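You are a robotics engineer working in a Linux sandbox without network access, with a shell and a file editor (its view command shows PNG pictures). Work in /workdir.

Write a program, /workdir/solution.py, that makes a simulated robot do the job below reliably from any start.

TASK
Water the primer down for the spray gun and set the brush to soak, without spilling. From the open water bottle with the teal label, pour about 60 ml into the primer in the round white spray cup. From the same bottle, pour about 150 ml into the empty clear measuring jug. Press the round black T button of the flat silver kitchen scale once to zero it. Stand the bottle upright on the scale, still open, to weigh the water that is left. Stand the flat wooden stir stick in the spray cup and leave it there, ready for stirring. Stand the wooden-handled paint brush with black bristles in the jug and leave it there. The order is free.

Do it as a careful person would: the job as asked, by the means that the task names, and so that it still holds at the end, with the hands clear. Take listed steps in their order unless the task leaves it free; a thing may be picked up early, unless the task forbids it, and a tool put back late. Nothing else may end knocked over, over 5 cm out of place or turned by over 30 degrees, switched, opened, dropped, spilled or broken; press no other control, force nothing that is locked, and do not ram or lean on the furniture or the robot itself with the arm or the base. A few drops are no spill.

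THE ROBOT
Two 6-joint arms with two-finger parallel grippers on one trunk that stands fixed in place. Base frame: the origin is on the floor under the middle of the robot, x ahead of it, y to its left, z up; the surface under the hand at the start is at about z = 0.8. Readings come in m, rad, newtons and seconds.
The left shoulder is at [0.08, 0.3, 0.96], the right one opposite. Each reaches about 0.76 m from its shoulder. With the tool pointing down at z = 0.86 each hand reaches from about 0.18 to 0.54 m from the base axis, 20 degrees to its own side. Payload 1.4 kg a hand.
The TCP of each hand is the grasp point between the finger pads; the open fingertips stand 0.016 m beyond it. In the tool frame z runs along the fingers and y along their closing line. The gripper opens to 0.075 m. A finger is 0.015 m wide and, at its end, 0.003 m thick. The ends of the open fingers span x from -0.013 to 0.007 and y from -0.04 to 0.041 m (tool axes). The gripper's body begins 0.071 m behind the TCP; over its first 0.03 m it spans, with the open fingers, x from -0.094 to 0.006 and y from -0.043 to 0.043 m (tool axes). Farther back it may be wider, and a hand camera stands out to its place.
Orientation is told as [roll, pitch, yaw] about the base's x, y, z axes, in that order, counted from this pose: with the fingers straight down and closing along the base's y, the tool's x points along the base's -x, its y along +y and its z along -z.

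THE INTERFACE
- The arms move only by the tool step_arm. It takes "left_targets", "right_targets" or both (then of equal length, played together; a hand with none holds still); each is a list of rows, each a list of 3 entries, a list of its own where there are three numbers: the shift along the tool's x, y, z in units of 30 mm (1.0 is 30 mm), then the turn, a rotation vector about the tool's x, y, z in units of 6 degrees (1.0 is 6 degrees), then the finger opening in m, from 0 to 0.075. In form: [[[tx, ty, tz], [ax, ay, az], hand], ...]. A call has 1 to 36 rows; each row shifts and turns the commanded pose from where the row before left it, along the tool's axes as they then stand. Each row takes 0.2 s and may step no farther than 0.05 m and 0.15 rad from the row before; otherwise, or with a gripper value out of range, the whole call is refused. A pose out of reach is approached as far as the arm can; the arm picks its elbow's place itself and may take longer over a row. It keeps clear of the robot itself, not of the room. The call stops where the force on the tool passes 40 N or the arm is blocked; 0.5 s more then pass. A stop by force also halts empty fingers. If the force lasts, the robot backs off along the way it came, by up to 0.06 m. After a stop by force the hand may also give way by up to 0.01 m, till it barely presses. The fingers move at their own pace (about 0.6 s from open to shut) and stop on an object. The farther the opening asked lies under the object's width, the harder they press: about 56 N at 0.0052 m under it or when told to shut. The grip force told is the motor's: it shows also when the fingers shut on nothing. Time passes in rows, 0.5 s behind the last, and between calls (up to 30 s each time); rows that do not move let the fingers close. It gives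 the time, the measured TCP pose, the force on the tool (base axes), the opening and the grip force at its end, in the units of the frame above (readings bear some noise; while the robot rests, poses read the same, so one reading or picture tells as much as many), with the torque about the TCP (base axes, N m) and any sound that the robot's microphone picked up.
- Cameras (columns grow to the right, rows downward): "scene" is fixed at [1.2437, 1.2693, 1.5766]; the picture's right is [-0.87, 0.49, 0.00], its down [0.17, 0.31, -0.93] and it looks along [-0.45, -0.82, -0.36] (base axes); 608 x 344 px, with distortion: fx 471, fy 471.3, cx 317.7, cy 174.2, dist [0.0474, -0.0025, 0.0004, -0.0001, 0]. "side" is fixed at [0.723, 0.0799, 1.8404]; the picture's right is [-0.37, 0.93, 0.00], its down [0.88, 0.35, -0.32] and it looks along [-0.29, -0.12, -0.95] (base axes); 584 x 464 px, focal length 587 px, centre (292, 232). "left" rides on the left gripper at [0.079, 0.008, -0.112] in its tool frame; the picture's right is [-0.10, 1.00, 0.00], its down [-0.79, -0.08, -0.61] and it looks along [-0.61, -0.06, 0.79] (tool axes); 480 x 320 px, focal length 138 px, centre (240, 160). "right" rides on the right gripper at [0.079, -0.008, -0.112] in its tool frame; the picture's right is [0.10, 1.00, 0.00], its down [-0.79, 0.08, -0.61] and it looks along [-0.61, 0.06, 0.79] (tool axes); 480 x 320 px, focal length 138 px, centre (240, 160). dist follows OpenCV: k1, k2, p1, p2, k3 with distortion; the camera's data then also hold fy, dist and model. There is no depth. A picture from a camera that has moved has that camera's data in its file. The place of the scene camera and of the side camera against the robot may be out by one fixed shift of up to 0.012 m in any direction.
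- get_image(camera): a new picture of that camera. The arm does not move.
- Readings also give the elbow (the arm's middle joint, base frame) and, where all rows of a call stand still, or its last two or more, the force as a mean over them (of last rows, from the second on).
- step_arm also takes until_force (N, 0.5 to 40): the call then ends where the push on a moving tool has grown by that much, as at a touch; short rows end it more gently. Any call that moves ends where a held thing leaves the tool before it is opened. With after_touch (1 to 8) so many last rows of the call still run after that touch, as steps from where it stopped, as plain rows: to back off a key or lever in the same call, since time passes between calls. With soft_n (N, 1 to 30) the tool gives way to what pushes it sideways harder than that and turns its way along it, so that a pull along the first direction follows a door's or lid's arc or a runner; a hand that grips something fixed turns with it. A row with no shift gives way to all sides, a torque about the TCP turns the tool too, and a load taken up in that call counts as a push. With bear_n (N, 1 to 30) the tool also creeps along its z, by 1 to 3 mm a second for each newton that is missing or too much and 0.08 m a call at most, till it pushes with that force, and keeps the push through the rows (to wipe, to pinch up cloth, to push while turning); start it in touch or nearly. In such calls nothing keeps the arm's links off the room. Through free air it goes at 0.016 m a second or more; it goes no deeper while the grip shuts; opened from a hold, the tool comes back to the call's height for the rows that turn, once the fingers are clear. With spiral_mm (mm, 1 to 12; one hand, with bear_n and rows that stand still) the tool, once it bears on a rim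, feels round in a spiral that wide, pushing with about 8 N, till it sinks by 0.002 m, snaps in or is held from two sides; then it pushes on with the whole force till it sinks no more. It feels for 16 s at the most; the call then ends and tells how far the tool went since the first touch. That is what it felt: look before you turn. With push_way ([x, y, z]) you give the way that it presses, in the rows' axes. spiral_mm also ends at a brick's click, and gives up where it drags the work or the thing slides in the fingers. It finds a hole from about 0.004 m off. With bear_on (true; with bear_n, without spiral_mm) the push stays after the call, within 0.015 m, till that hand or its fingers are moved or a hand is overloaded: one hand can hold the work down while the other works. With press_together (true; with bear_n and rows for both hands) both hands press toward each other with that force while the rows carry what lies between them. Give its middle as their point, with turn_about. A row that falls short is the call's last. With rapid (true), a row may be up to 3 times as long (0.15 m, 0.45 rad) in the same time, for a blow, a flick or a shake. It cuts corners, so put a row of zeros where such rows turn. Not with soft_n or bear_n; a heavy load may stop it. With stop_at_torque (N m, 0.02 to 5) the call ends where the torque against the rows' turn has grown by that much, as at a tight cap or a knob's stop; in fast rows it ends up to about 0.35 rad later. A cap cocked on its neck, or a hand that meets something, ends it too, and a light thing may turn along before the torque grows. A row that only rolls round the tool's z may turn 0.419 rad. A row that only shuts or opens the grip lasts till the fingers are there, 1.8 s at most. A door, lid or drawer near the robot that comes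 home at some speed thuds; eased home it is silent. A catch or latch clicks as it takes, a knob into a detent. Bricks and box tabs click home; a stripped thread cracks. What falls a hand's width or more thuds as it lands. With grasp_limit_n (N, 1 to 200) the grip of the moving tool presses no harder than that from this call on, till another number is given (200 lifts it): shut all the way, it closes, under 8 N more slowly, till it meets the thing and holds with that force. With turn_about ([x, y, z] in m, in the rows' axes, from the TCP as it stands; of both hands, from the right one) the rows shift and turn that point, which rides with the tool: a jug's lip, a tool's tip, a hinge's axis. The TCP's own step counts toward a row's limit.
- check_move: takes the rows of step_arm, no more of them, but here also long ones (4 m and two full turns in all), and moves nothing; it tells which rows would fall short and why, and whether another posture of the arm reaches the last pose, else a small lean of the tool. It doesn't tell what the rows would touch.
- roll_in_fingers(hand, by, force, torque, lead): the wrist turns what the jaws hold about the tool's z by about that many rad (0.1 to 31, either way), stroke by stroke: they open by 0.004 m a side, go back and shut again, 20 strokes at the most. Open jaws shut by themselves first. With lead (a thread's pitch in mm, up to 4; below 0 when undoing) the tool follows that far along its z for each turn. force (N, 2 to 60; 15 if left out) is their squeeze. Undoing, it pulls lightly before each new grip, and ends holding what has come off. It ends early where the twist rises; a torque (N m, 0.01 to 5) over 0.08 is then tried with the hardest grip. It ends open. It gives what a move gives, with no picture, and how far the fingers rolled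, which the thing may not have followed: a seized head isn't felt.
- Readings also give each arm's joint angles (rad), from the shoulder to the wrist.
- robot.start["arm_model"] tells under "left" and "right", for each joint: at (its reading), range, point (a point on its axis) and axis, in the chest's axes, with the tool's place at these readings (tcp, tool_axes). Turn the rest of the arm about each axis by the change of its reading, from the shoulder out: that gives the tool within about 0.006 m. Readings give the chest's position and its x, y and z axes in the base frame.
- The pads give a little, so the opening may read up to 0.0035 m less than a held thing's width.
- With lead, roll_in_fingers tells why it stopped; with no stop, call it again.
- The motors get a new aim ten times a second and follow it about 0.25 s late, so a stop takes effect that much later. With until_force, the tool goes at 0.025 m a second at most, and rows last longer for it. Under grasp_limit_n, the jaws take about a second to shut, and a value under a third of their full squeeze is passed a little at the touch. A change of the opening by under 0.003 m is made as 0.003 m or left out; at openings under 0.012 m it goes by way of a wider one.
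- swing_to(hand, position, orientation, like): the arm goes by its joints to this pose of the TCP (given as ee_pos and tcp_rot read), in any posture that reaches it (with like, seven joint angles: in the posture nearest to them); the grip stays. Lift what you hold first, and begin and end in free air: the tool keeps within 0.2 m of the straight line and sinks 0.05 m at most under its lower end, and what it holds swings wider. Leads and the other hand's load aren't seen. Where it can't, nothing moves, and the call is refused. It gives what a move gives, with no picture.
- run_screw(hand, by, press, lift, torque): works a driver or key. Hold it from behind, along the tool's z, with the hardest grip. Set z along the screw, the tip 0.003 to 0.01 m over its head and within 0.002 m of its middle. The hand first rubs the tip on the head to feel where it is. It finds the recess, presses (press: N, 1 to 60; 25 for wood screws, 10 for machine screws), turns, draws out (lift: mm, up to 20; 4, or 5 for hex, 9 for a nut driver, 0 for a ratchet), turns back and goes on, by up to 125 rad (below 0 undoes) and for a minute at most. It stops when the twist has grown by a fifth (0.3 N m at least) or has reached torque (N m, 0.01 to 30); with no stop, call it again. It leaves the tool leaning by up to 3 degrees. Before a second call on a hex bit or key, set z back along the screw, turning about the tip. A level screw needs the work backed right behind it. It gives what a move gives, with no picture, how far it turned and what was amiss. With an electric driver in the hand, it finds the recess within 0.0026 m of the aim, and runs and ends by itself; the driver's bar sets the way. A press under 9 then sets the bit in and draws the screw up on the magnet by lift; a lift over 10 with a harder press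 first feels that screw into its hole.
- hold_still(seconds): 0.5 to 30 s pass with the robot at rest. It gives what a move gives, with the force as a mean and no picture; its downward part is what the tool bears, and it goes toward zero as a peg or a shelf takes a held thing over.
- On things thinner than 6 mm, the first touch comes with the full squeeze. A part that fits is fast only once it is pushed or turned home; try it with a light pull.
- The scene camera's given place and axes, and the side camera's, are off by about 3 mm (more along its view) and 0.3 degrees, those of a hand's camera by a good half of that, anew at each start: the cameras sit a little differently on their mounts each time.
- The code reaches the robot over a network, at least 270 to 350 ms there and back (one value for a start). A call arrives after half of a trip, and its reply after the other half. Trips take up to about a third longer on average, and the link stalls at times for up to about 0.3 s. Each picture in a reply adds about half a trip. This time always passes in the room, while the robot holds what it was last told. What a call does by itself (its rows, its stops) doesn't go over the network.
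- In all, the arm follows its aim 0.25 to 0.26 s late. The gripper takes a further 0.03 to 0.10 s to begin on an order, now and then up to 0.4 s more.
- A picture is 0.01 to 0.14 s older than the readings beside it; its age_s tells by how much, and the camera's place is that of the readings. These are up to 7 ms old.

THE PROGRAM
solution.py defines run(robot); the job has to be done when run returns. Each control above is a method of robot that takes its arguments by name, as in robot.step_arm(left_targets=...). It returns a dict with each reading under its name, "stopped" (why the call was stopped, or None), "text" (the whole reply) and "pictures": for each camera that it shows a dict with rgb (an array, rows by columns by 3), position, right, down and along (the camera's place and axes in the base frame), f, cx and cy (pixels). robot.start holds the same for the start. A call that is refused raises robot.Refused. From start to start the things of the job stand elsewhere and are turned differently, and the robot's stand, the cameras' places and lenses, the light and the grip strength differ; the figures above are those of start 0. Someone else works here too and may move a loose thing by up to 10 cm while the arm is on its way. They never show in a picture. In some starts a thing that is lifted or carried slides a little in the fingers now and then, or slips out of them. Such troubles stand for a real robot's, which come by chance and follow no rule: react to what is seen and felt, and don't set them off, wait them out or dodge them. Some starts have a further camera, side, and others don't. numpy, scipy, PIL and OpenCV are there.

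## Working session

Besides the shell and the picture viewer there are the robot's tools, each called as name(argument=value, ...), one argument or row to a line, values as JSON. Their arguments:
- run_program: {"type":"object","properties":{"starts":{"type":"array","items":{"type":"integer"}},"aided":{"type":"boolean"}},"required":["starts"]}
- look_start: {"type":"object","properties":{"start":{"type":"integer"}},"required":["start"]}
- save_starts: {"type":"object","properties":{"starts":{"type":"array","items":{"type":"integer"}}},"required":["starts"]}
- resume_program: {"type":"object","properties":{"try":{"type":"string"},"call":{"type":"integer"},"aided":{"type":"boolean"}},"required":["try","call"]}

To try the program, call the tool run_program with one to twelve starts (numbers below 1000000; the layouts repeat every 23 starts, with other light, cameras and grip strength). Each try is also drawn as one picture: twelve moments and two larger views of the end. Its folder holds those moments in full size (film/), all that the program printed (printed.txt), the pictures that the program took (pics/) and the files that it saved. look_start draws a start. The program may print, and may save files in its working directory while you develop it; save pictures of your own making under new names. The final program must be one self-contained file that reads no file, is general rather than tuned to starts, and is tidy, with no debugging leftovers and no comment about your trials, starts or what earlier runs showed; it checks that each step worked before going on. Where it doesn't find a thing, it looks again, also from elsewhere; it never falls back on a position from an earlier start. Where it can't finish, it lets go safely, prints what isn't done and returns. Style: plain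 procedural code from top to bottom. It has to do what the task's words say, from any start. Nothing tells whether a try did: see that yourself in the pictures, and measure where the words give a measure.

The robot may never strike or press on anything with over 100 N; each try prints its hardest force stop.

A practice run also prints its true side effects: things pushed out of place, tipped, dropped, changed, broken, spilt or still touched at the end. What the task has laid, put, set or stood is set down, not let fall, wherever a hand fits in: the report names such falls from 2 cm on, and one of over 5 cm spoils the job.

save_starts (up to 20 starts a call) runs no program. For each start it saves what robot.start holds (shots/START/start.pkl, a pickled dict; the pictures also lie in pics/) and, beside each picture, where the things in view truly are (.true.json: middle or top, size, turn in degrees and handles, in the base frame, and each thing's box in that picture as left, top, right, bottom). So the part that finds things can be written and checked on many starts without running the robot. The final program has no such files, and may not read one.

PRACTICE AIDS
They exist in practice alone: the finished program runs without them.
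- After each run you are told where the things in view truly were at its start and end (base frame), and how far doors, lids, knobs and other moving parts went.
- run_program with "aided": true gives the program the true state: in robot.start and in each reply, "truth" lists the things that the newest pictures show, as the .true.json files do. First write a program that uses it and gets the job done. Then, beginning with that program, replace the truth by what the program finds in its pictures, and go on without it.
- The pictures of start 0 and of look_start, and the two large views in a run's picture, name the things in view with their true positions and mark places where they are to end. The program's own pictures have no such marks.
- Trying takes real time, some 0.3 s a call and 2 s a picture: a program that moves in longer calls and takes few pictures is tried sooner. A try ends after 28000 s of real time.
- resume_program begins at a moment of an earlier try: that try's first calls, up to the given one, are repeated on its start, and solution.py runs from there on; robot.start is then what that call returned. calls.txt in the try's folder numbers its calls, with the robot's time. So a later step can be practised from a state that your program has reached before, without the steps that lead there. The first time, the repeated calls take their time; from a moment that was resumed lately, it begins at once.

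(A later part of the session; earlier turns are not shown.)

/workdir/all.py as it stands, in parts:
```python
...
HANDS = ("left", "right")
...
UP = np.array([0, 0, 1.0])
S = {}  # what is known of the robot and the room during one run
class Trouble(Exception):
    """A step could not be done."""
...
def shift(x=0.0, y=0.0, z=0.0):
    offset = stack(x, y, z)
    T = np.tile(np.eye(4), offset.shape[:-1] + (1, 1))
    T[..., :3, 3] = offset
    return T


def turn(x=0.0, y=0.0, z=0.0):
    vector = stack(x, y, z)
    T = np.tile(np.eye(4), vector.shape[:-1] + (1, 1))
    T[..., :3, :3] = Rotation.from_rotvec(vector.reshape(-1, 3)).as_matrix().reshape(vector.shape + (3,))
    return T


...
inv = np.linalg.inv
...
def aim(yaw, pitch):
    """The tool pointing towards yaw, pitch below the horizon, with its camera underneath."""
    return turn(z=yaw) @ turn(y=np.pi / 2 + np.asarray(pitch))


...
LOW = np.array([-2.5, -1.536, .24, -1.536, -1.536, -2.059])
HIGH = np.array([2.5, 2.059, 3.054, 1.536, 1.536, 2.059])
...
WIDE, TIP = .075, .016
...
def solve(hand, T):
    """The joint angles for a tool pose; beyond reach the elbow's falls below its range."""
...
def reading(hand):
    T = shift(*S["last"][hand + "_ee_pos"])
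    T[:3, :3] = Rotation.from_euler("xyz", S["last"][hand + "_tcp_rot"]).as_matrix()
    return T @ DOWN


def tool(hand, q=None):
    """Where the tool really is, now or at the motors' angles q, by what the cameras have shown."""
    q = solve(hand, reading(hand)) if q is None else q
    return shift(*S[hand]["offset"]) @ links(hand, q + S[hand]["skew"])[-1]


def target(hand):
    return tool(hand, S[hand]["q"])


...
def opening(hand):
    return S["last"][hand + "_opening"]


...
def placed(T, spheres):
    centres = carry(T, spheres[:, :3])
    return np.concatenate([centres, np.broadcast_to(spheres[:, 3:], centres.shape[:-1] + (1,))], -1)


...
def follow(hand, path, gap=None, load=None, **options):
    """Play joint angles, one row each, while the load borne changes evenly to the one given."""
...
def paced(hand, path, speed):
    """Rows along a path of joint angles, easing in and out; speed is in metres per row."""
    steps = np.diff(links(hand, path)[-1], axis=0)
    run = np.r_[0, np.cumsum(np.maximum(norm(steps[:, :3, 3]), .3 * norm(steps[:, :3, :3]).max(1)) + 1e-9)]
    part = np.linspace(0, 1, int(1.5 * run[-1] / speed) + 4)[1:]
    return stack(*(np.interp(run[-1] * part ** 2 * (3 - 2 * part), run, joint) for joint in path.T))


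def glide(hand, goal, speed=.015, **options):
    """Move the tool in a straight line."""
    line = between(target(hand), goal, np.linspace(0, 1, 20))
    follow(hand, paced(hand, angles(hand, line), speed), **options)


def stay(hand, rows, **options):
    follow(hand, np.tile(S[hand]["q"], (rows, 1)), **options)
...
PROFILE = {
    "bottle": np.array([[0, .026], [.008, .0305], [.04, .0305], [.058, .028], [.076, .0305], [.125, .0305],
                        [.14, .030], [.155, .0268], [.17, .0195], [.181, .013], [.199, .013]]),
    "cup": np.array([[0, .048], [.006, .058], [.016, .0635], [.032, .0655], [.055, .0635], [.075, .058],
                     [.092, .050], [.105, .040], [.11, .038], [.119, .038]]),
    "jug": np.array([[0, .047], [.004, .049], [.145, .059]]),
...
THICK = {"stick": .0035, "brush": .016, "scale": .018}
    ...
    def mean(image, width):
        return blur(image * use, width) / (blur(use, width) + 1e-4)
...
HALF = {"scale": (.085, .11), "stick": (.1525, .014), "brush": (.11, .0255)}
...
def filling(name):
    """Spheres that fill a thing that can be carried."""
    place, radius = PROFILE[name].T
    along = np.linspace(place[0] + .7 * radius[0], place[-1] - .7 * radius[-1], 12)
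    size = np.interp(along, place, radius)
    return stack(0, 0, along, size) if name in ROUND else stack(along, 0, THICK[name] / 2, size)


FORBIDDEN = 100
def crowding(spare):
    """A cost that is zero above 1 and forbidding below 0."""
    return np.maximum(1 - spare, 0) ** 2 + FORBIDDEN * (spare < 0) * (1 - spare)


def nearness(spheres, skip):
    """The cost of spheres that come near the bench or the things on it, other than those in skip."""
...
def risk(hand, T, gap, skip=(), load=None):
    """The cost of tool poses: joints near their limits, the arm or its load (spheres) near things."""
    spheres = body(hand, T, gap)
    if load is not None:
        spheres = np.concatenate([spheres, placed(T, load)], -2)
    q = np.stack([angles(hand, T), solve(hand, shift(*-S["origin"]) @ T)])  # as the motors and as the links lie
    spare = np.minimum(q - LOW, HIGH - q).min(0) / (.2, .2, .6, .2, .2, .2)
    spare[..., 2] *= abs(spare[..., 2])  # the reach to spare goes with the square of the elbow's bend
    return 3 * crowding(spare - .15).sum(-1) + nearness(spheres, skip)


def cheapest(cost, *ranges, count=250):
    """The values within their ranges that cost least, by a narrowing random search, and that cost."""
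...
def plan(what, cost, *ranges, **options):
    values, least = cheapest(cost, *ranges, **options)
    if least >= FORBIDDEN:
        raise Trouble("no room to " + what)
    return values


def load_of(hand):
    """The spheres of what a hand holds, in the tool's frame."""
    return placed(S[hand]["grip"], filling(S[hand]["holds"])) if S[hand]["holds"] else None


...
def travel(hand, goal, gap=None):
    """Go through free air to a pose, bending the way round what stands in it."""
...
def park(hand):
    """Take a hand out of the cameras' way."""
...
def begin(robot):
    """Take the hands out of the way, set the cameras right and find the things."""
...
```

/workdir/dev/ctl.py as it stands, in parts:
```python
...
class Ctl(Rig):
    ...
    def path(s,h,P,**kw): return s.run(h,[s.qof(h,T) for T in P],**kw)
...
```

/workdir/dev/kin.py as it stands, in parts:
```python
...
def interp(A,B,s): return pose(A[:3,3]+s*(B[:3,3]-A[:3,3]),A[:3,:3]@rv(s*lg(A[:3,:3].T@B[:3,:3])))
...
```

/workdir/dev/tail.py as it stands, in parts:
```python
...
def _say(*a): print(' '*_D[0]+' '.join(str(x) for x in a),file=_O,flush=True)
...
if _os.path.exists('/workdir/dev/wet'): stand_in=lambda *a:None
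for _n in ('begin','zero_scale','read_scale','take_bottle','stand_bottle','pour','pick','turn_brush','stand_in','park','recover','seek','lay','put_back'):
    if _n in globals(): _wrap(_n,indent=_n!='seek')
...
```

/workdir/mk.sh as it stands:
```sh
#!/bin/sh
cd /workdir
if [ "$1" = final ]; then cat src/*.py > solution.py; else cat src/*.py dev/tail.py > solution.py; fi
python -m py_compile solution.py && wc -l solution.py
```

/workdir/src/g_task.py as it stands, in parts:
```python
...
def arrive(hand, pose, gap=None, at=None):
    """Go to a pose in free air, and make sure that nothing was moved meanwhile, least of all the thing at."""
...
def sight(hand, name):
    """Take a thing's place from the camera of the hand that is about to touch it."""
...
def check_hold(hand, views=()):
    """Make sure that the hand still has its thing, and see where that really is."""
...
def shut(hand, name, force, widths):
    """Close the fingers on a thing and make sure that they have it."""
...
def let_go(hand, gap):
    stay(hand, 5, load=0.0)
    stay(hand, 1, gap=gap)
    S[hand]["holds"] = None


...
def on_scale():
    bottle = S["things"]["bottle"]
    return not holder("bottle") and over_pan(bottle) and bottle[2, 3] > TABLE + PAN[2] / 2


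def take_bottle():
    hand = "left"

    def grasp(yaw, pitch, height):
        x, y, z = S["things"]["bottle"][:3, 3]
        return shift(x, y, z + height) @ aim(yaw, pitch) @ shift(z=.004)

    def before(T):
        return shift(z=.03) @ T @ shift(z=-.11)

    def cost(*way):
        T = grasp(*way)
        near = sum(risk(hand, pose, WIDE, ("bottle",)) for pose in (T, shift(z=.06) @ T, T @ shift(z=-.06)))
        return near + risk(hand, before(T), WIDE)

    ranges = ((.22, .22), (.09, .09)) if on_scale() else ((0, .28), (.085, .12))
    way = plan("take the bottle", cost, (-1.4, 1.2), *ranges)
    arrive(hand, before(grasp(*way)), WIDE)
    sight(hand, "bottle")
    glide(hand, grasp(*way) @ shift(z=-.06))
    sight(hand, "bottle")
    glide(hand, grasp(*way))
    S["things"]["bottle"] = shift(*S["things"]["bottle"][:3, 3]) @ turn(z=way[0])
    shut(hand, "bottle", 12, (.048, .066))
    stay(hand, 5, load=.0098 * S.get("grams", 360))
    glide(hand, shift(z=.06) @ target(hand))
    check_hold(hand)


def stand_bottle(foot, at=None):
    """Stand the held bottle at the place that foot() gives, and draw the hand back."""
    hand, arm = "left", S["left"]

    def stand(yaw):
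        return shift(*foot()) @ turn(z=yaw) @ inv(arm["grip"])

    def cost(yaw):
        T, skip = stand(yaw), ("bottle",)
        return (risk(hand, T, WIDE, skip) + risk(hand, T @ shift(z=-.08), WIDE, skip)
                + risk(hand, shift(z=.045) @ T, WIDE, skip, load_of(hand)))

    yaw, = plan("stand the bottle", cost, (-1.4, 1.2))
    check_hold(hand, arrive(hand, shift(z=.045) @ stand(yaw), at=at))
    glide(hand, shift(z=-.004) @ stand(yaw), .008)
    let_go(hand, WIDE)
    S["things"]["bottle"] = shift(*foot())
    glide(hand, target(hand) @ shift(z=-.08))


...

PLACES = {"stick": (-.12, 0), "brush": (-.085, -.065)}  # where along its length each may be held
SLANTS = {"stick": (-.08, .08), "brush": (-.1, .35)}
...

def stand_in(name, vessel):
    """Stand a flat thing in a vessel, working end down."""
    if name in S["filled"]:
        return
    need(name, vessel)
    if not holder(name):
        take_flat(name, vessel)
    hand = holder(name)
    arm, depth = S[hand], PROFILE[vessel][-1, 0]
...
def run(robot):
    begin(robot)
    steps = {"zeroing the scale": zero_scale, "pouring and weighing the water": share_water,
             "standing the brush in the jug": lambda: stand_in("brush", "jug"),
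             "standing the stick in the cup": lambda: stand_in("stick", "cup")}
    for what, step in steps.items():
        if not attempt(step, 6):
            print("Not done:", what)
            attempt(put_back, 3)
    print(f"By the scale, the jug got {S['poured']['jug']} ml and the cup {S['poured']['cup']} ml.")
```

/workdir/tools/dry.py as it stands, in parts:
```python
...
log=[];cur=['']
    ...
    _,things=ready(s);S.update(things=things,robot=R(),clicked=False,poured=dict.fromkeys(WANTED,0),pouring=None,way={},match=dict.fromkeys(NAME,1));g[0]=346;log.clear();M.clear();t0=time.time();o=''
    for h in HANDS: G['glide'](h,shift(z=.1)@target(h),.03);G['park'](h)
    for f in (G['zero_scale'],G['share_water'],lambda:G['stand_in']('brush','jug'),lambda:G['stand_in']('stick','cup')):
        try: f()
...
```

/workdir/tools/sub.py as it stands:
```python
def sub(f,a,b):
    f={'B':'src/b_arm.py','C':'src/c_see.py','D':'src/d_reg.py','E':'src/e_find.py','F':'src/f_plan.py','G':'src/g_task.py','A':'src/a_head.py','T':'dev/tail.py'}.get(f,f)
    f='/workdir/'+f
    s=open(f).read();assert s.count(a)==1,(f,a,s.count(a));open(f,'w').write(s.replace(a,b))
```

View /workdir/v/a.png

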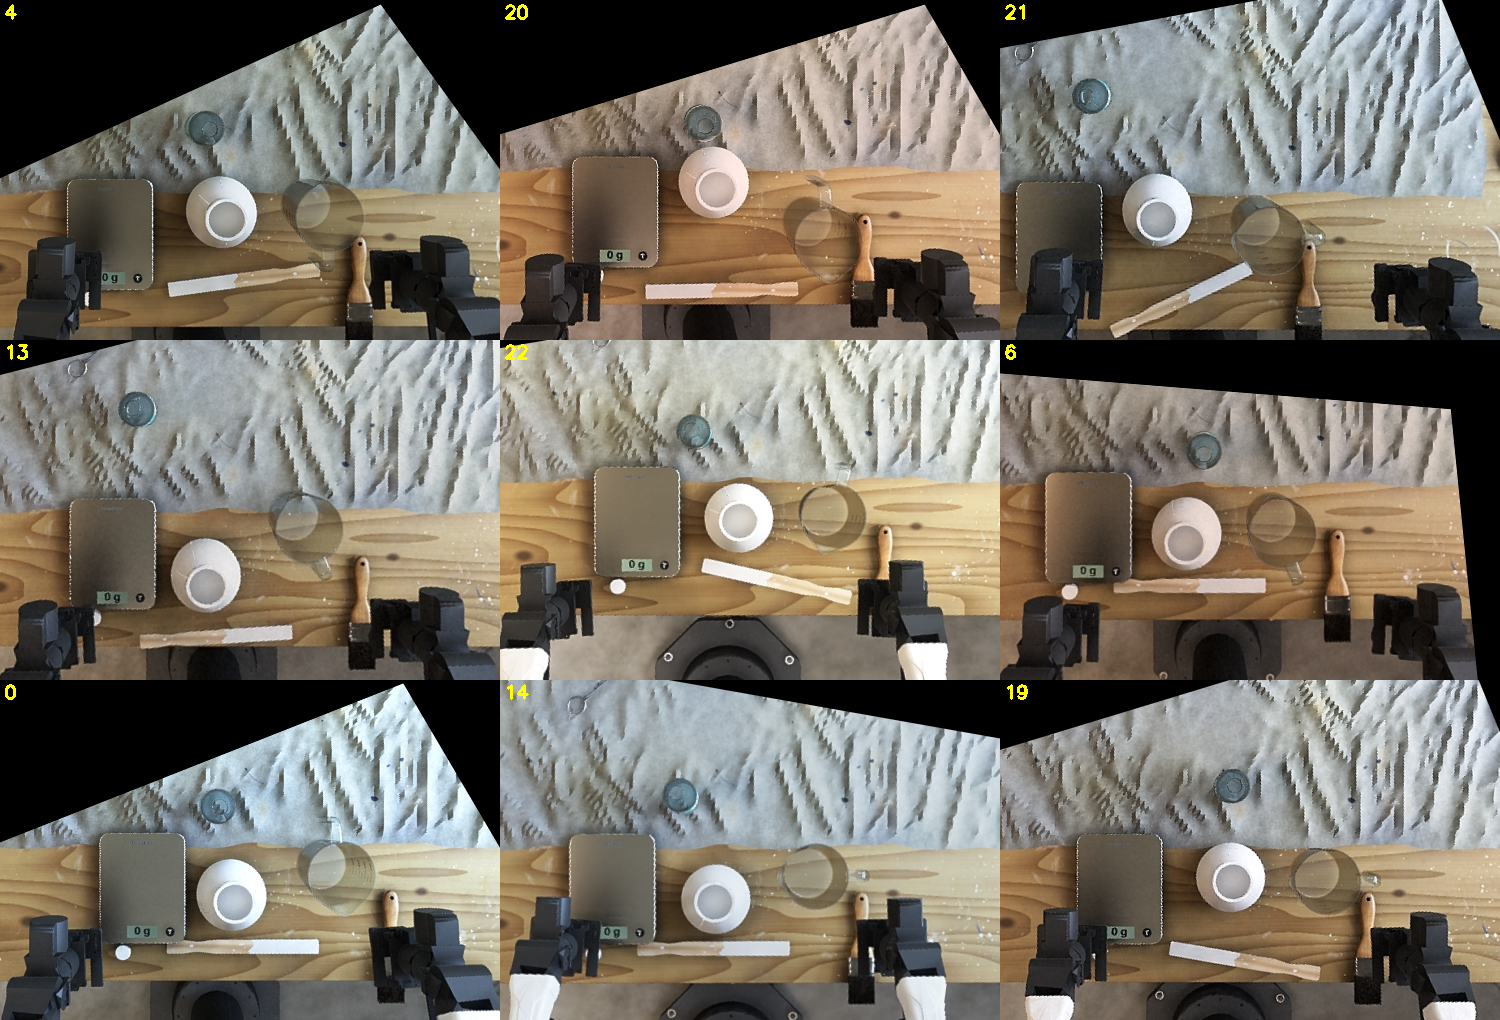

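```bash
cd /workdir/tools; sed -i "s/lambda:G\['stand_in'\]('brush','jug'),lambda:G\['stand_in'\]('stick','cup')):/lambda:G['stand_in']('stick','cup'),lambda:G['stand_in']('brush','jug'))[2*('-f' in sys.argv):]:/; s/^    for h in HANDS: G\['glide'\]/    if '-f' in sys.argv: things['bottle']=things['scale']@shift(*PAN)\n&/" dry.py; export OMP_NUM_THREADS=1 OPENBLAS_NUM_THREADS=1; (python dry.py -f $(seq 1 2 22) > ../v/d0.txt 2>&1 & python dry.py -f $(seq 0 2 22) > ../v/d1.txt 2>&1; wait); sort -n ../v/d0.txt ../v/d1.txt | cut -c1-260
```

```text
0 0 travel:1.2 choose:[ 9.2 10.7  0.3] pick:1.6 stand_in:0.5 turn_brus:1.5 min [0.31 0.04 0.37 1.  ]  4s
1 1 travel:1.7 choose:[  0.  984.2   0.2] pick:0.2 stand_in:0.3 turn_brus:0.9 min [0.66 0.1  0.72 0.86]  4s
2 2 travel:1.1 choose:[   0.  1161.4    0.2] pick:0.5 stand_in:0.2 turn_brus:0.4 min [0.79 0.05 0.32 1.23]  4s
3 3 travel:1.1 choose:[ 0.  24.3  0.2] pick:1.4 stand_in:0.4 turn_brus:0.8 min [0.71 0.07 0.6  1.11]  4s
4 4 travel:1.6 choose:[ 3.5 34.2  0.2] pick:0.5 stand_in:0.4 turn_brus:0.5 min [0.59 0.1  0.6  1.23]  4s
5 5 travel:1.1 choose:[  0.  984.2   0.2] pick:0.2 stand_in:0.4 turn_brus:1.1 min [0.76 0.07 0.61 0.91]  4s
6 6 travel:0.8 choose:[ 2.8 19.8  0.5] pick:1.6 stand_in:1.1 turn_brus:4.3 min [0.65 0.1  0.56 0.19]  5s
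7 7 travel:1.8 choose:[0.  5.3 0.2] pick:0.3 stand_in:0.3 turn_brus:0.0 min [0.69 0.09 0.45 1.25]  5s
8 8 travel:2.4 choose:[0.  5.3 0.2] pick:0.1 stand_in:0.4 turn_brus:0.1 min [0.63 0.11 0.34 1.27]  4s
9 9 travel:1.0 choose:[  2.7 983.4   0.2] pick:2.2 stand_in:0.3 turn_brus:0.5 min [0.75 0.1  0.52 0.14]  5s
10 10 travel:2.9 choose:[  0.  989.5   0.2] pick:0.3 stand_in:0.3 turn_brus:0.6 min [0.56 0.1  0.29 1.49]  5s
11 11 travel:0.7 choose:[   1.1 1035.7    0.2] pick:0.2 stand_in:0.3 turn_brus:0.9 min [0.71 0.07 0.69 0.38]  4s
12 12 travel:0.9 choose:[ 2.8 10.   0.2] pick:2.1 stand_in:0.4 turn_brus:0.4 min [0.61 0.05 0.72 0.15]  5s
13 13 travel:0.9 choose:[0.3 7.2 0.2] pick:0.0 stand_in:0.4 turn_brus:1.1 min [0.75 0.06 0.88 0.99]  4s
14 14 travel:1.0 choose:[  8.1 984.2   0.2] pick:4.4 stand_in:0.4 turn_brus:1.1 min [0.76 0.04 0.57 0.06]  5s
15 15 travel:1.0 choose:[ 2.8 11.6  0.2] pick:2.2 stand_in:0.4 turn_brus:0.4 min [0.88 0.02 0.69 0.14]  5s
16 16 travel:1.0 choose:[   3.1 1196.2    0.2] pick:2.4 stand_in:0.2 turn_brus:0.6 min [0.73 0.06 0.45 0.13]  5s
17 17 travel:2.3 choose:[ 0.  13.6  0.2] pick:1.4 stand_in:0.3 turn_brus:0.0 min [0.74 0.08 0.47 1.25]  5s
18 18 travel:1.4 choose:[ 1.2 10.5  0.3] pick:0.2 stand_in:0.7 turn_brus:0.8 min [0.55 0.08 0.25 0.42]  4s
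19 19 travel:1.4 choose:[  0.  984.2   0.2] pick:0.4 stand_in:0.4 turn_brus:1.2 min [0.63 0.09 0.59 0.88]  5s
20 20 travel:1.4 choose:[ 0.  36.4  0.3] pick:0.7 stand_in:0.5 turn_brus:4.4 min [0.65 0.09 0.51 0.86]  5s
21 21 travel:0.9 choose:[389.  984.    0.2] turn_brus:0.7 pick:0.2 stand_in:0.3 min [0.84 0.09 1.07 0.76]  TROUBLE no room to take the stick in ['<module>', '<lambda>', 'stand_in'] 4s
22 22 travel:0.9 choose:[ 2.2 27.1] pick:0.6 stand_in:0.0 turn_brus:395.2 min [0.59 0.02 1.33 0.18]  TROUBLE no room to turn the brush in ['stand_in', 'take_flat', 'turn_brush'] 3s
```

```bash
cd /workdir && cat > dev/resume.py <<'E'
def _run(robot):
    begin(robot)
    for h,pan in (('right',-.3),('left',.3)):
        def to(q,n=None):
            q=np.array(q,float)
            try: follow(h,paced(h,np.linspace(S[h]['q'],q,10),.03))
            except Trouble as e: _say(str(e)[:60])
            r=solve(h,reading(h));_say('Q',h,q.round(2),'read',r.round(2),'rep',np.round(S['last'][h+'_joint angles'],2)[[1,3,4]],'true',solve(h,shift(*-S['origin'])@tool(h)).round(2),'F',S['last'][h+'_contact_force'])
        for el in (1.0,.8,.65,.55,.45,.35,.26): to([pan,1.45-(el-.24)/2,el,.12-(el-.24)/2-.24,0,0])
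        to([pan,.3,1.3,1.0,0,0])
        for roll in (0,-.75):
            for b in (1.25,1.35,1.45,1.52): to([pan,.3,1.3,b,0,roll])
        for el in (.9,.7,.55,.45):
            to([pan,.9,el,1.3,0,0])
        park(h)
E
./mk.sh
```

```text
1455 solution.py
```

run_program(
  starts=[0],
)

```text
start 0: the program ran to its end; ended at 128 s after 54 calls; force stops 2, the hardest at 40 N; side effects: none; picture: runs/015_start0/film.png
truly, at the start (base frame, m): kitchen scale tare button middle [0.454, 0.125, 0.819], slid to -0.0 (shut 0.0, open 0.002); water bottle middle [0.704, 0.036, 0.9], turned -119.0 degrees; spray cup middle [0.532, 0.006, 0.859], turned -175.0 degrees; measuring jug middle [0.599, -0.176, 0.873], turned 6.0 degrees; kitchen scale pan top [0.558, 0.18, 0.818], turned -90.0 degrees; stir stick middle [0.42, -0.02, 0.802], turned -90.0 degrees; paint brush middle [0.419, -0.315, 0.808], turned -180.0 degrees; water bottle cap middle [0.41, 0.22, 0.805], turned -90.0 degrees; kitchen scale middle [0.54, 0.18, 0.809], turned -90.0 degrees
truly, at the end (base frame, m): kitchen scale tare button middle [0.454, 0.125, 0.819], slid to -0.0 (shut 0.0, open 0.002); water bottle middle [0.704, 0.036, 0.9], turned -119.0 degrees; spray cup middle [0.532, 0.006, 0.859], turned -175.0 degrees; measuring jug middle [0.599, -0.176, 0.873], turned 6.0 degrees; kitchen scale pan top [0.558, 0.18, 0.818], turned -90.0 degrees; stir stick middle [0.42, -0.02, 0.802], turned -90.0 degrees; paint brush middle [0.419, -0.315, 0.808], turned -180.0 degrees; water bottle cap middle [0.41, 0.22, 0.805], turned -90.0 degrees
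truly, parts that move: kitchen scale tare button slides from 0 (shut) to 2 (open) mm: -0 at the start, -0 to -0 on the way, -0 at the end; spray gun trigger turns from 0 (shut) to 15 (open) degrees: -0 at the start, -0 to -0 on the way, -0 at the end; gun battery latch turns from 0 (shut) to 45 (open) degrees: -0 at the start, -0 to -0 on the way, -0 at the end
```

```bash
cd /workdir && grep -E "^ *(Q|cal|the arm)" runs/015_start0/out.txt | cut -c1-200
```

```text
 cal left True [ 9 -7 -6] [-0.1 -0.1 -1.9] q=0.35
 cal right True [17  2 -3] [ 3.1 -0.9 -4.3] q=0.49
Q right [-0.3   1.07  1.   -0.5   0.    0.  ] read [-0.3   1.06  1.01 -0.51  0.   -0.  ] rep [ 1.06  1.   -0.5 ] true [-0.28  1.1   0.92 -0.41 -0.03 -0.08] F [-6.6, 2.1, 2.3]
Q right [-0.3   1.17  0.8  -0.4   0.    0.  ] read [-0.3   1.17  0.81 -0.4   0.   -0.  ] rep [ 1.17  0.8  -0.4 ] true [-0.28  1.22  0.7  -0.29 -0.03 -0.08] F [-15.2, 4.5, 0.1]
Q right [-0.3   1.24  0.65 -0.32  0.    0.  ] read [-0.3   1.24  0.67 -0.33  0.   -0.01] rep [ 1.24  0.66 -0.32] true [-0.28  1.32  0.51 -0.19 -0.03 -0.08] F [-16.3, 5.4, -0.2]
Q right [-0.3   1.3   0.55 -0.28  0.    0.  ] read [-0.3   1.27  0.6  -0.29  0.   -0.01] rep [ 1.28  0.59 -0.28] true [-0.28  1.39  0.37 -0.12 -0.03 -0.08] F [-16.6, 4.3, -0.7]
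Q right [-0.3   1.34  0.45 -0.22  0.    0.  ] read [-0.3   1.33  0.47 -0.23  0.   -0.01] rep [ 1.34  0.44 -0.22] true [-0.28  1.44  0.21 -0.06 -0.03 -0.08] F [-18.6, 5.6, -0.2]
the arm was stopped: stopped in row 2 (right hand): the forc
Q right [-0.3   1.4   0.35 -0.18  0.    0.  ] read [-0.3   1.37  0.52 -0.2   0.   -0.01] rep [ 1.38  0.49 -0.19] true [-0.28  1.5   0.22 -0.01 -0.03 -0.08] F [8.6, -3.1, -3.2]
the arm was stopped: stopped in row 5 (right hand): the forc
Q right [-0.3   1.44  0.26 -0.13  0.    0.  ] read [-0.3   1.35  0.51 -0.23  0.    0.  ] rep [ 1.35  0.5  -0.22] true [-0.28  1.48  0.22 -0.04 -0.03 -0.07] F [7.4, -2.4, -1.7]
Q right [-0.3  0.3  1.3  1.   0.   0. ] read [-0.3   0.25  1.34  0.98 -0.01 -0.01] rep [0.26 1.34 0.98] true [-0.27  0.28  1.3   1.05 -0.03 -0.06] F [6.7, -2.1, 2.8]
Q right [-0.3   0.3   1.3   1.25  0.    0.  ] read [-0.3   0.25  1.34  1.24 -0.01 -0.01] rep [0.26 1.33 1.24] true [-0.27  0.28  1.29  1.3  -0.03 -0.05] F [0.5, -0.1, -1.9]
Q right [-0.3   0.3   1.3   1.35  0.    0.  ] read [-0.3   0.25  1.34  1.33 -0.01 -0.01] rep [0.26 1.33 1.33] true [-0.27  0.28  1.29  1.4  -0.03 -0.05] F [3.4, -1.8, 2.0]
Q right [-0.3   0.3   1.3   1.45  0.    0.  ] read [-0.3   0.25  1.34  1.44 -0.   -0.01] rep [0.26 1.34 1.44] true [-0.27  0.28  1.3   1.5  -0.02 -0.05] F [5.1, -2.3, 3.4]
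Q right [-0.3   0.3   1.3   1.52  0.    0.  ] read [-0.3   0.25  1.35  1.5  -0.01 -0.01] rep [0.26 1.34 1.5 ] true [-0.27  0.28  1.3   1.56 -0.02 -0.05] F [1.0, -0.1, -0.5]
Q right [-0.3   0.3   1.3   1.25  0.   -0.75] read [-0.3   0.25  1.34  1.23 -0.   -0.75] rep [0.25 1.33 1.23] true [-0.27  0.28  1.29  1.29 -0.02 -0.79] F [2.6, -0.3, 1.4]
Q right [-0.3   0.3   1.3   1.35  0.   -0.75] read [-0.3   0.25  1.34  1.34 -0.01 -0.75] rep [0.25 1.34 1.34] true [-0.27  0.28  1.3   1.4  -0.03 -0.8 ] F [5.9, -1.5, 3.3]
Q right [-0.3   0.3   1.3   1.45  0.   -0.75] read [-0.3   0.25  1.34  1.43 -0.   -0.75] rep [0.25 1.34 1.43] true [-0.27  0.28  1.3   1.5  -0.02 -0.8 ] F [2.1, -1.2, 0.8]
Q right [-0.3   0.3   1.3   1.52  0.   -0.75] read [-0.3   0.25  1.34  1.5  -0.01 -0.76] rep [0.25 1.34 1.5 ] true [-0.27  0.28  1.3   1.56 -0.02 -0.8 ] F [1.9, -0.1, -0.3]
Q right [-0.3  0.9  0.9  1.3  0.   0. ] read [-0.29  0.87  0.92  1.26 -0.    0.  ] rep [0.88 0.9  1.27] true [-0.27  0.92  0.83  1.36 -0.02 -0.05] F [-9.5, 2.6, -2.4]
Q right [-0.3  0.9  0.7  1.3  0.   0. ] read [-0.3   0.85  0.74  1.26 -0.    0.  ] rep [0.87 0.71 1.27] true [-0.28  0.92  0.61  1.37 -0.02 -0.05] F [-12.1, 4.0, -4.1]
Q right [-0.3   0.9   0.55  1.3   0.    0.  ] read [-0.3   0.85  0.61  1.25  0.    0.  ] rep [0.86 0.58 1.26] true [-0.28  0.95  0.41  1.39 -0.02 -0.05] F [-7.6, 2.0, -4.6]
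Q right [-0.3   0.9   0.45  1.3   0.    0.  ] read [-0.3   0.84  0.53  1.23  0.    0.  ] rep [0.86 0.5  1.25] true [-0.28  0.99  0.23  1.43 -0.02 -0.05] F [4.8, -0.4, 2.2]
Q left [ 0.3   1.07  1.   -0.5   0.    0.  ] read [ 0.3   1.07  1.   -0.5  -0.01  0.01] rep [ 1.07  0.99 -0.5 ] true [ 0.3   1.08  0.99 -0.51 -0.01 -0.03] F [-12.4, -3.5, 1.9]
Q left [ 0.3   1.17  0.8  -0.4   0.    0.  ] read [ 0.3   1.17  0.8  -0.39 -0.    0.01] rep [ 1.17  0.79 -0.39] true [ 0.3   1.18  0.78 -0.39 -0.   -0.02] F [-10.6, -3.7, 0.5]
Q left [ 0.3   1.24  0.65 -0.32  0.    0.  ] read [ 0.3   1.25  0.64 -0.32 -0.01  0.01] rep [ 1.25  0.63 -0.31] true [ 0.3   1.27  0.61 -0.31 -0.01 -0.02] F [-12.0, -2.3, 0.0]
Q left [ 0.3   1.3   0.55 -0.28  0.    0.  ] read [ 0.3   1.31  0.52 -0.26 -0.01  0.01] rep [ 1.31  0.5  -0.25] true [ 0.3   1.34  0.48 -0.24 -0.01 -0.02] F [-8.9, -2.0, 1.0]
Q left [ 0.3   1.34  0.45 -0.22  0.    0.  ] read [ 0.3   1.37  0.39 -0.19 -0.01  0.01] rep [ 1.39  0.35 -0.17] true [ 0.29  1.42  0.29 -0.15 -0.01 -0.02] F [-5.2, -1.9, 0.8]
Q left [ 0.3   1.4   0.35 -0.18  0.    0.  ] read [ 0.3   1.4   0.34 -0.16 -0.01  0.01] rep [ 1.44  0.26 -0.12] true [ 0.3   1.46  0.23 -0.12 -0.01 -0.02] F [-1.9, -0.5, 1.9]
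Q left [ 0.3   1.44  0.26 -0.13  0.    0.  ] read [ 0.3   1.4   0.34 -0.16 -0.    0.01] rep [ 1.44  0.25 -0.12] true [ 0.29  1.46  0.23 -0.12 -0.   -0.02] F [0.4, 0.2, -0.2]
Q left [0.3 0.3 1.3 1.  0.  0. ] read [ 0.3   0.31  1.29  1.01 -0.    0.01] rep [0.31 1.29 1.01] true [ 0.29  0.31  1.3   1.   -0.   -0.03] F [5.3, 1.8, 1.6]
Q left [0.3  0.3  1.3  1.25 0.   0.  ] read [ 0.29  0.3   1.31  1.25 -0.01  0.01] rep [0.3  1.31 1.25] true [ 0.29  0.3   1.32  1.24 -0.01 -0.03] F [1.1, 0.2, -0.7]
Q left [0.3  0.3  1.3  1.35 0.   0.  ] read [ 0.29  0.29  1.31  1.35 -0.    0.01] rep [0.3  1.31 1.35] true [ 0.29  0.3   1.32  1.34 -0.   -0.03] F [-1.8, -0.3, -0.5]
Q left [0.3  0.3  1.3  1.45 0.   0.  ] read [ 0.3   0.3   1.31  1.45 -0.    0.01] rep [0.3  1.31 1.45] true [ 0.29  0.3   1.32  1.44 -0.   -0.03] F [1.5, 0.2, -0.6]
Q left [0.3  0.3  1.3  1.52 0.   0.  ] read [ 0.29  0.29  1.31  1.52 -0.    0.  ] rep [0.3  1.31 1.52] true [ 0.29  0.3   1.32  1.51 -0.   -0.03] F [-2.9, -1.1, -2.3]
Q left [ 0.3   0.3   1.3   1.25  0.   -0.75] read [ 0.3   0.29  1.31  1.24 -0.   -0.74] rep [0.3  1.3  1.24] true [ 0.29  0.3   1.32  1.23 -0.   -0.78] F [2.8, 1.1, 2.3]
Q left [ 0.3   0.3   1.3   1.35  0.   -0.75] read [ 0.29  0.29  1.31  1.35 -0.   -0.75] rep [0.3  1.31 1.35] true [ 0.29  0.3   1.32  1.34 -0.   -0.79] F [2.1, 0.7, 1.0]
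Q left [ 0.3   0.3   1.3   1.45  0.   -0.75] read [ 0.29  0.29  1.31  1.45 -0.   -0.76] rep [0.3  1.31 1.45] true [ 0.29  0.3   1.32  1.44 -0.   -0.79] F [-0.1, 0.1, -1.3]
Q left [ 0.3   0.3   1.3   1.52  0.   -0.75] read [ 0.29  0.29  1.31  1.52 -0.   -0.75] rep [0.3  1.31 1.52] true [ 0.29  0.3   1.32  1.51 -0.   -0.79] F [-0.5, 0.2, -0.8]
Q left [0.3 0.9 0.9 1.3 0.  0. ] read [ 0.3   0.91  0.88  1.3  -0.    0.  ] rep [0.92 0.87 1.31] true [ 0.29  0.92  0.88  1.29 -0.   -0.03] F [-7.8, -1.8, -0.4]
Q left [0.3 0.9 0.7 1.3 0.  0. ] read [ 0.3   0.92  0.69  1.28 -0.    0.01] rep [0.93 0.67 1.29] true [ 0.3   0.93  0.69  1.28 -0.   -0.03] F [-6.0, -2.1, -1.4]
Q left [0.3  0.9  0.55 1.3  0.   0.  ] read [ 0.3   0.92  0.52  1.3  -0.    0.01] rep [0.94 0.48 1.32] true [ 0.29  0.93  0.52  1.29 -0.   -0.03] F [-7.0, -2.0, -2.0]
Q left [0.3  0.9  0.45 1.3  0.   0.  ] read [ 0.3   0.92  0.46  1.27 -0.    0.01] rep [0.94 0.42 1.29] true [ 0.29  0.92  0.46  1.26 -0.   -0.03] F [7.0, 2.3, 0.5]
```

```bash
cd /workdir && rm dev/resume.py && python - <<'E'
import sys;sys.path.insert(0,'tools')
from sub import sub
sub('F','''    spare = np.minimum(q - LOW, HIGH - q).min(0) / (.2, .2, .6, .2, .2, .2)
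    spare[..., 2] *= abs(spare[..., 2])  # the reach to spare goes with the square of the elbow's bend
    return 3 * crowding(spare - .15).sum(-1) + nearness(spheres, skip)
''','''    spare = np.minimum(q - LOW, HIGH - q) / (.2, .2, .6, .2, .2, .2)
    spare[..., 2] *= abs(spare[..., 2])  # the reach to spare goes with the square of the elbow's bend
    return 3 * crowding(np.minimum(spare[0] - .03, spare[1] - .15)).sum(-1) + nearness(spheres, skip)
''')
s=open('src/g_task.py').read()
i=s.index('def take_bottle');j=s.index('def stand_bottle')
s=s[:i]+'''def take_bottle():
    """Take the bottle by its middle; where it is hard to reach, with the fingertips."""
    hand = "left"

    def grasp(yaw, pitch, height, short):
        x, y, z = S["things"]["bottle"][:3, 3]
        return shift(x, y, z + height) @ aim(yaw, pitch) @ shift(z=.004 - short)

    def drawn(T, up, back):
        return shift(z=up) @ T @ shift(z=-back)

    def cost(*way):
        T = grasp(*way)
        near = sum(risk(hand, pose, WIDE, ("bottle",)) for pose in (T, drawn(T, .06, .015), drawn(T, 0, .06)))
        return near + risk(hand, drawn(T, .03, .11), WIDE) + (way[3] / .005) ** 2

    ranges = ((.22, .22), (.09, .09), (0, 0)) if on_scale() else ((0, .35), (.085, .125), (0, .015))
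    way = plan("take the bottle", cost, (-1.4, 1.2), *ranges)
    arrive(hand, drawn(grasp(*way), .03, .11), WIDE)
    sight(hand, "bottle")
    glide(hand, drawn(grasp(*way), 0, .06))
    sight(hand, "bottle")
    glide(hand, grasp(*way))
    S["things"]["bottle"] = shift(*S["things"]["bottle"][:3, 3]) @ turn(z=way[0])
    shut(hand, "bottle", 12, (.048, .066))
    stay(hand, 5, load=.0098 * S.get("grams", 360))
    glide(hand, drawn(target(hand), .06, .015))
    check_hold(hand)


'''+s[j:]
i=s.index('PLACES = {');j=s.index('def stand_in')
s=s[:i]+'''PLACES = {"stick": (-.12, 0), "brush": (-.085, -.065)}  # where along its length each may be held to stand it
ANYWHERE = {"stick": (-.12, .12), "brush": (.033, .033)}  # and to lay it elsewhere
SLANTS = {"stick": (-.08, .08), "brush": (-.35, .35)}
LEANS = {"stick": (.05, .14), "brush": (.1, .25)}


def pinch(place, slant, about=0):
    """The tool in the frame of a flat thing, with its camera towards the working end unless turned about."""
    return shift(x=place) @ turn(z=about) @ turn(x=np.pi) @ turn(y=slant) @ shift(z=-TIP)


def gap_for(name, hold):
    near = np.mean(hold[..., 0, 3]) + np.array([-.012, 0, .012])
    return 2 * np.interp(near, *PROFILE[name].T).max() + .016


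def standing(name, vessel, yaw, lean):
    """A flat thing on its working end in a vessel, leaning towards yaw."""
    floor = shift(*S["things"][vessel][:3, 3] + .004 * UP) @ turn(z=yaw) @ shift(x=-.004)
    return floor @ aim(0, lean) @ turn(x=np.pi) @ shift(x=-HALF[name][0], z=-THICK[name] / 2)


def pick_cost(hand, name, lying, hold):
    T, gap = lying @ hold, gap_for(name, hold)
    return risk(hand, T, gap, (name, "bench")) + risk(hand, T @ shift(z=-.06), gap, (name,))


def stand_cost(hand, name, vessel, hold, yaw, lean):
    T = standing(name, vessel, yaw, lean) @ hold
    return sum(risk(hand, pose, WIDE, (name,))
               for pose in (T, shift(z=PROFILE[vessel][-1, 0] + .03) @ T, shift(z=.03) @ T @ shift(z=-.06)))


def pick(hand, name, hold):
    """Take a flat thing off the bench by its edges."""
    def above(height):
        return S["things"][name] @ hold @ shift(z=-height)

    def cost(x, y):
        T = shift(x, y, np.linspace(0, .05, 3)[:, None]) @ above(0)
        return risk(hand, T, gap, (name, "bench"), load_of(hand)).mean(0) + 2000 * (x ** 2 + y ** 2)

    gap = gap_for(name, hold)
    arrive(hand, above(.06), gap)
    sight(hand, name)
    glide(hand, above(.025))
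    sight(hand, name)
    glide(hand, above(-.006), .01)
    shut(hand, name, 40, (gap - .028, gap - .008))
    # It is first drawn out from under whatever may overhang it.
    S["things"][name] = shift(*cheapest(cost, (-.04, .04), (-.04, .04))[0]) @ S["things"][name]
    glide(hand, above(-.002), .008)
    glide(hand, shift(z=.05) @ above(0), .01)
    check_hold(hand)


def lay(hand, lying):
    """Lay the held flat thing on the bench at this pose."""
    name, gap = S[hand]["holds"], min(opening(hand) + .018, WIDE)
    down = lying @ inv(S[hand]["grip"])
    travel(hand, down @ shift(z=-.045))
    glide(hand, shift(z=-.003) @ down, .01)
    let_go(hand, gap)
    S["things"][name] = lying
    glide(hand, target(hand) @ shift(z=-.06))


def best_hold(name, vessel):
    """The cost, hand and hold of the best way to take a flat thing and stand it in the vessel."""
    options = []
    for hand in HANDS:
        def cost(place, slant, yaw, lean):
            hold = pinch(place, slant)
            return (pick_cost(hand, name, S["things"][name], hold) + stand_cost(hand, name, vessel, hold, yaw, lean)
                    + slant ** 2 + 30 * place ** 2)
        way, least = cheapest(cost, PLACES[name], SLANTS[name], (-1.5, 1.5), LEANS[name])
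        options.append((least, hand, pinch(*way[:2])))
    return min(options)


def best_move(name):
    """The cost, hand, hold and new pose of the best way to lay a flat thing where it is easier to take."""
    lying, middle, options = S["things"][name], np.mean(ANYWHERE[name]), []

    def laid(yaw, forward, aside):  # never nearer to the bench's front edge
        return shift(forward, aside) @ lying @ shift(x=middle) @ turn(z=yaw) @ shift(x=-middle)

    for hand in HANDS:
        for about in (0, np.pi):
            def cost(place, slant, next_slant, *move):
                hold, new, later = pinch(place, slant, about), laid(*move), pinch(np.mean(PLACES[name]), next_slant)
                return (pick_cost(hand, name, lying, hold) + pick_cost(hand, name, new, hold)
                        + np.min([pick_cost(taker, name, new, later) for taker in HANDS], 0)
                        + nearness(placed(new, filling(name)), (name, "bench")) + slant ** 2 + next_slant ** 2
                        + 50 * (place - middle) ** 2 + move[0] ** 2 + 50 * (move[1] ** 2 + move[2] ** 2))
            ranges = (ANYWHERE[name], SLANTS[name], (0, SLANTS[name][1]), (-1.5, 1.5), (0, .06), (-.2, .2))
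            way, least = cheapest(cost, *ranges)
            options.append((least, hand, about, pinch(*way[:2], about), laid(*way[3:])))
    return min(options)


def take_flat(name, vessel):
    """Pick a flat thing up so that it can be stood in the vessel; if need be it is laid better first."""
    least, hand, hold = best_hold(name, vessel)
    if least > 4:
        cost, mover, _, first_hold, lying = best_move(name)
        if cost + 2 < min(least, FORBIDDEN):
            pick(mover, name, first_hold)
            lay(mover, lying)
            least, hand, hold = best_hold(name, vessel)
            if hand != mover:
                park(mover)
    if least >= FORBIDDEN:
        raise Trouble(f"no room to take the {name}")
    pick(hand, name, hold)


'''+s[j:]
open('src/g_task.py','w').write(s)
sub('G','''             "standing the brush in the jug": lambda: stand_in("brush", "jug"),
             "standing the stick in the cup": lambda: stand_in("stick", "cup")}''','''             "standing the stick in the cup": lambda: stand_in("stick", "cup"),
             "standing the brush in the jug": lambda: stand_in("brush", "jug")}''')
s=open('tools/dry.py').read()
i=s.index("    K={}");s=s[:i]+'''    K={};k=0
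    while k<len(log):
        n=log[k][0];m={'best_hold':2,'best_move':4}.get(n,1);j=min(range(k,k+m),key=lambda j:log[j][2]);K.setdefault(n,[]).append(log[j][2])
        if n=='best_move': o+=f' mv{j-k}{log[j][1].round(2)}'
        if n=='take_bottle' and len(K[n])==1 and log[j][2]>.5: o+=f' bot{log[j][1].round(3)}'
        k+=m
    print(s,s%23,' '.join(f'{n[:9]}:{max(c):.1f}' if n[:4]!='best' else f'{n[5:]}:{np.round(c,1)}' for n,c in K.items() if n not in('read_scale',)),'min',np.min(M,0)[2:].round(2),o,f'{time.time()-t0:.0f}s',flush=True)
'''
open('tools/dry.py','w').write(s)
sub('T',"'turn_brush',","'take_flat',")
E
cd tools; export OMP_NUM_THREADS=1 OPENBLAS_NUM_THREADS=1; (python dry.py $(seq 1 2 22) > ../v/d0.txt 2>&1 & python dry.py $(seq 0 2 22) > ../v/d1.txt 2>&1; wait); sort -n ../v/d0.txt ../v/d1.txt | cut -c1-300 | sed 's/zero_scal:[0-9.]* //; s/stand_bot:[0-9.]* //; s/  */ /g'
```

```text
0 0 travel:1.4 take_bott:0.1 pour:4.9 hold:[ 9.2 0. 10.6 1. ] move:[5.2 0. ] pick:1.5 stand_in:1.9 min [0.65 0.04 0.21 0.54] mv1[-0.08 -0.08 0. 0.38 0. -0.08] mv2[ 0.03 0.05 0. -0.09 0. -0.02] 18s
1 1 travel:1.4 take_bott:0.4 pour:4.9 hold:[ 0. 45.8 0.9] pick:0.2 stand_in:1.5 move:[0.1] min [0.67 0.1 0.17 0.26] mv2[ 0.03 -0.22 0.01 -0.23 0. -0.03] 16s
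2 2 travel:1.1 take_bott:0.5 pour:4.9 hold:[ 0. 38.2 0.4] pick:0.5 stand_in:0.8 move:[0.2] min [0.71 0.05 0.18 0.2 ] mv2[ 0.03 -0.11 0.08 -0.35 0.01 -0.04] 14s
3 3 travel:1.4 take_bott:0.3 pour:4.9 hold:[ 0. 20. 0.6] pick:1.4 stand_in:1.2 move:[0.1] min [0.66 0.07 0.16 0.26] mv2[ 0.03 -0. 0.01 -0.19 0.01 -0.02] 15s
4 4 travel:1.6 take_bott:0.5 pour:4.9 hold:[ 3.5 29.2 0.4] pick:0.5 stand_in:0.9 move:[0.1] min [0.59 0.1 0.14 0.21] mv2[ 0.03 -0.02 0.03 -0.21 0.01 -0.03] 14s
5 5 travel:1.4 take_bott:0.2 pour:4.9 hold:[ 0. 46. 0.9] pick:0.2 stand_in:1.7 move:[0.1] min [0.61 0.07 0.19 0.48] mv2[ 0.03 -0.21 0. -0.23 0. -0.03] 14s
6 6 travel:1.2 take_bott:9.2 pour:4.9 hold:[ 2.6 19.8 1.1] pick:1.5 stand_in:1.8 move:[0.8] min [0.33 0.1 0.18 0.17] bot[-0.871 0.118 0.124 0.008] mv2[ 0.03 -0.19 0. -0.83 0. 0.01] 12s
7 7 travel:2.0 take_bott:0.3 pour:4.9 hold:[0. 5.1 0.2] pick:0.3 stand_in:0.3 move:[0.] min [0.65 0.09 0.18 0.23] mv2[ 0.03 -0.03 0.03 -0.08 0.01 -0.01] 14s
8 8 travel:2.0 take_bott:0.0 pour:4.9 hold:[0. 5.3 0.2] pick:0.1 stand_in:0.4 move:[0.] min [0.67 0.11 0.22 0.41] mv2[ 0.03 -0.03 0.01 -0.08 0. -0.01] 12s
9 9 travel:1.0 take_bott:0.5 pour:4.9 hold:[ 2.7 46.7 0.4] pick:2.2 stand_in:0.9 move:[0.1] min [0.7 0.1 0.17 0.14] mv2[ 0.03 -0.22 0.03 -0.22 0. -0.03] 14s
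10 10 travel:2.8 take_bott:0.4 pour:4.9 hold:[ 0. 51.4 0.2] pick:0.3 stand_in:0.4 move:[0.4] min [0.54 0.1 0.16 0.2 ] mv2[ 0.03 -0.15 0.05 -0.2 0.01 -0.04] 14s
11 11 travel:2.4 take_bott:0.4 pour:4.9 hold:[ 1.1 41.8 0.8] pick:0.2 stand_in:1.5 move:[0.1] min [0.67 0.07 0.19 0.26] mv2[ 0.03 -0.12 0. -0.25 0. -0.03] 14s
12 12 travel:0.9 take_bott:0.5 pour:4.9 hold:[2.8 8.6 0.5] pick:2.1 stand_in:0.9 move:[0.] min [0.62 0.05 0.19 0.15] mv2[ 0.03 -0.03 0. -0.17 0. -0.02] 14s
13 13 travel:1.6 take_bott:15.9 pour:4.9 hold:[0.2 7.1 1. ] pick:0.0 stand_in:1.7 move:[0.] min [0.1 0.06 0.18 0.53] bot[-0.179 0.016 0.125 0.015] mv2[ 0.03 -0.03 0. -0.07 0. -0.02] 15s
14 14 travel:0.9 take_bott:0.5 pour:4.9 hold:[ 7. 46.3 1. ] move:[35.8 0.1] pick:3.8 stand_in:1.7 min [0.69 0.04 0.15 0.06] mv3[ 0.12 0.06 0.05 0.15 0. -0.11] mv2[ 0.03 -0.22 0. -0.22 0. -0.03] 16s
15 15 travel:1.0 take_bott:0.5 pour:4.9 hold:[ 2.7 11.5 0.4] pick:2.2 stand_in:0.8 move:[0.] min [0.76 0.02 0.18 0.14] mv2[ 0.03 0. 0.02 -0.12 0. -0.01] 14s
16 16 travel:1.0 take_bott:0.5 pour:4.9 hold:[ 2.7 37.8 0.3] pick:2.1 stand_in:0.6 move:[0.4] min [0.65 0.06 0.18 0.13] mv2[ 0.03 -0.07 0. -0.5 0. -0.06] 13s
17 17 travel:2.3 take_bott:0.2 pour:4.9 hold:[ 0. 13.6 0.2] pick:1.4 stand_in:0.4 move:[0.] min [0.62 0.08 0.18 0.4 ] mv2[ 0.03 0.04 0.01 -0.13 0. -0.01] 15s
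18 18 travel:1.4 take_bott:0.7 pour:4.9 hold:[1.2 9.4 1. ] pick:0.2 stand_in:1.8 move:[0.1] min [0.65 0.08 0.19 0.24] mv2[ 0.03 0.02 0. -0.25 0. -0.01] 13s
19 19 travel:1.4 take_bott:2.4 pour:4.9 hold:[ 0. 45.8 1. ] pick:0.4 stand_in:1.7 move:[0.2] min [0.49 0.09 0.19 0.47] bot[-0.714 0.107 0.125 0.002] mv2[ 0.03 -0.21 0. -0.23 0. -0.03] 14s
20 20 travel:1.4 take_bott:2.6 pour:4.9 hold:[ 0. 37.1 0.9] pick:1.2 stand_in:1.7 move:[5.4] min [0.56 0.09 0.19 0.29] bot[-0.518 0.35 0.125 0. ] mv2[ 0.03 -0.35 0. -0.18 0. -0.04] 13s
21 21 travel:0.9 take_bott:0.4 pour:4.9 hold:[351.2 0.1 46.2 0.7] move:[0.5 0.2] pick:1.5 stand_in:1.2 min [0.66 0.09 0.17 0.2 ] mv1[-0.03 -0.08 0.08 -0.58 0. -0.03] mv2[ 0.03 -0.21 0.05 -0.26 0. -0.03] 19s
22 22 travel:0.9 take_bott:0.7 pour:5.4 hold:[ 2.2 26.7 1.1] pick:0.6 stand_in:1.9 move:[1.1] min [0.51 0.02 0.22 0.18] bot[-0.336 0.147 0.125 0.001] mv2[ 0.03 -0.31 0. -0.94 0.01 0.03] 15s
```

```bash
cd /workdir/tools; python dry.py -v -f 1 14 | grep -v travel | cut -c1-200
```

```text
   best_hold [-0.003 -0.001  0.317  0.123] 0.0
   best_hold [-0.12   0.076  0.663  0.05 ] 1051.99
   pick [-0.001 -0.   ] 0.0
   stand_in [0.    0.095] 0.0
   best_hold [-0.065 -0.35  -0.321  0.114] 2220.39
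   best_hold [-0.065 -0.339 -0.01   0.191] 45.77
   best_move [ 0.033 -0.35   0.109 -1.05   0.     0.07 ] 1086.87
   best_move [ 0.033  0.35   0.33  -1.5    0.01   0.2  ] 1984.18
   best_move [ 0.033 -0.216  0.01  -0.233  0.001 -0.029] 0.14
   best_move [ 0.033  0.35   0.017 -0.691  0.     0.029] 3009.83
   pick [-0.004 -0.008] 0.22
   best_hold [-0.065 -0.35  -0.174  0.114] 3321.23
   best_hold [-0.069  0.043  0.933  0.1  ] 0.86
   pick [0. 0.] 0.0
   stand_in [0.948 0.1  ] 1.53
   best_hold [-0.083  0.024  0.333  0.05 ] 7.0
   best_hold [ 0.    -0.08   0.144  0.096] 572.61
   best_move [-0.075 -0.01   0.033  0.016  0.     0.005] 481.84
   best_move [-0.104 -0.066  0.008  0.356  0.002 -0.101] 442.59
   best_move [ 0.041 -0.071  0.045  0.181  0.    -0.093] 552.09
   best_move [ 0.12   0.056  0.049  0.147  0.    -0.112] 35.79
   pick [-0.009 -0.   ] 3.83
   stand_in [-1.09  0.11] 0.0
   best_hold [-0.065 -0.35  -0.139  0.111] 3851.96
   best_hold [-0.065 -0.341  0.614  0.209] 46.27
   best_move [ 0.033 -0.35   0.184 -1.365  0.     0.127] 2014.17
   best_move [ 0.033  0.35   0.033 -0.04   0.002 -0.003] 2467.85
   best_move [ 0.033 -0.22   0.005 -0.221  0.003 -0.031] 0.15
   best_move [ 0.033  0.35   0.008 -0.795  0.006  0.043] 3672.45
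   pick [-0.003 -0.008] 0.22
   best_hold [-0.065 -0.35  -0.14   0.129] 5836.51
   best_hold [-0.069  0.028  0.469  0.1  ] 0.98
   pick [0. 0.] 0.0
   stand_in [0.948 0.1  ] 1.71
```

```bash
cd /workdir && python - <<'E'
import sys;sys.path.insert(0,'tools')
from sub import sub
sub('G','''SLANTS = {"stick": (-.08, .08), "brush": (-.35, .35)}''','''SLANT = {"stick": .08, "brush": .35}  # how far the fingers may lean along it''')
sub('G','''PLACES[name], SLANTS[name], (-1.5, 1.5), LEANS[name])''','''PLACES[name], (-.08, SLANT[name]), (-1.5, 1.5), LEANS[name])''')
sub('G','''            ranges = (ANYWHERE[name], SLANTS[name], (0, SLANTS[name][1]), (-1.5, 1.5), (0, .06), (-.2, .2))
            way, least = cheapest(cost, *ranges)
''','''            slants = SLANT[name] * np.array([(-1, 1), (.6, 1)])
            way, least = cheapest(cost, ANYWHERE[name], *slants, (-1.5, 1.5), (0, .06), (-.2, .2))
''')
E
./mk.sh
```

```text
1469 solution.py
```

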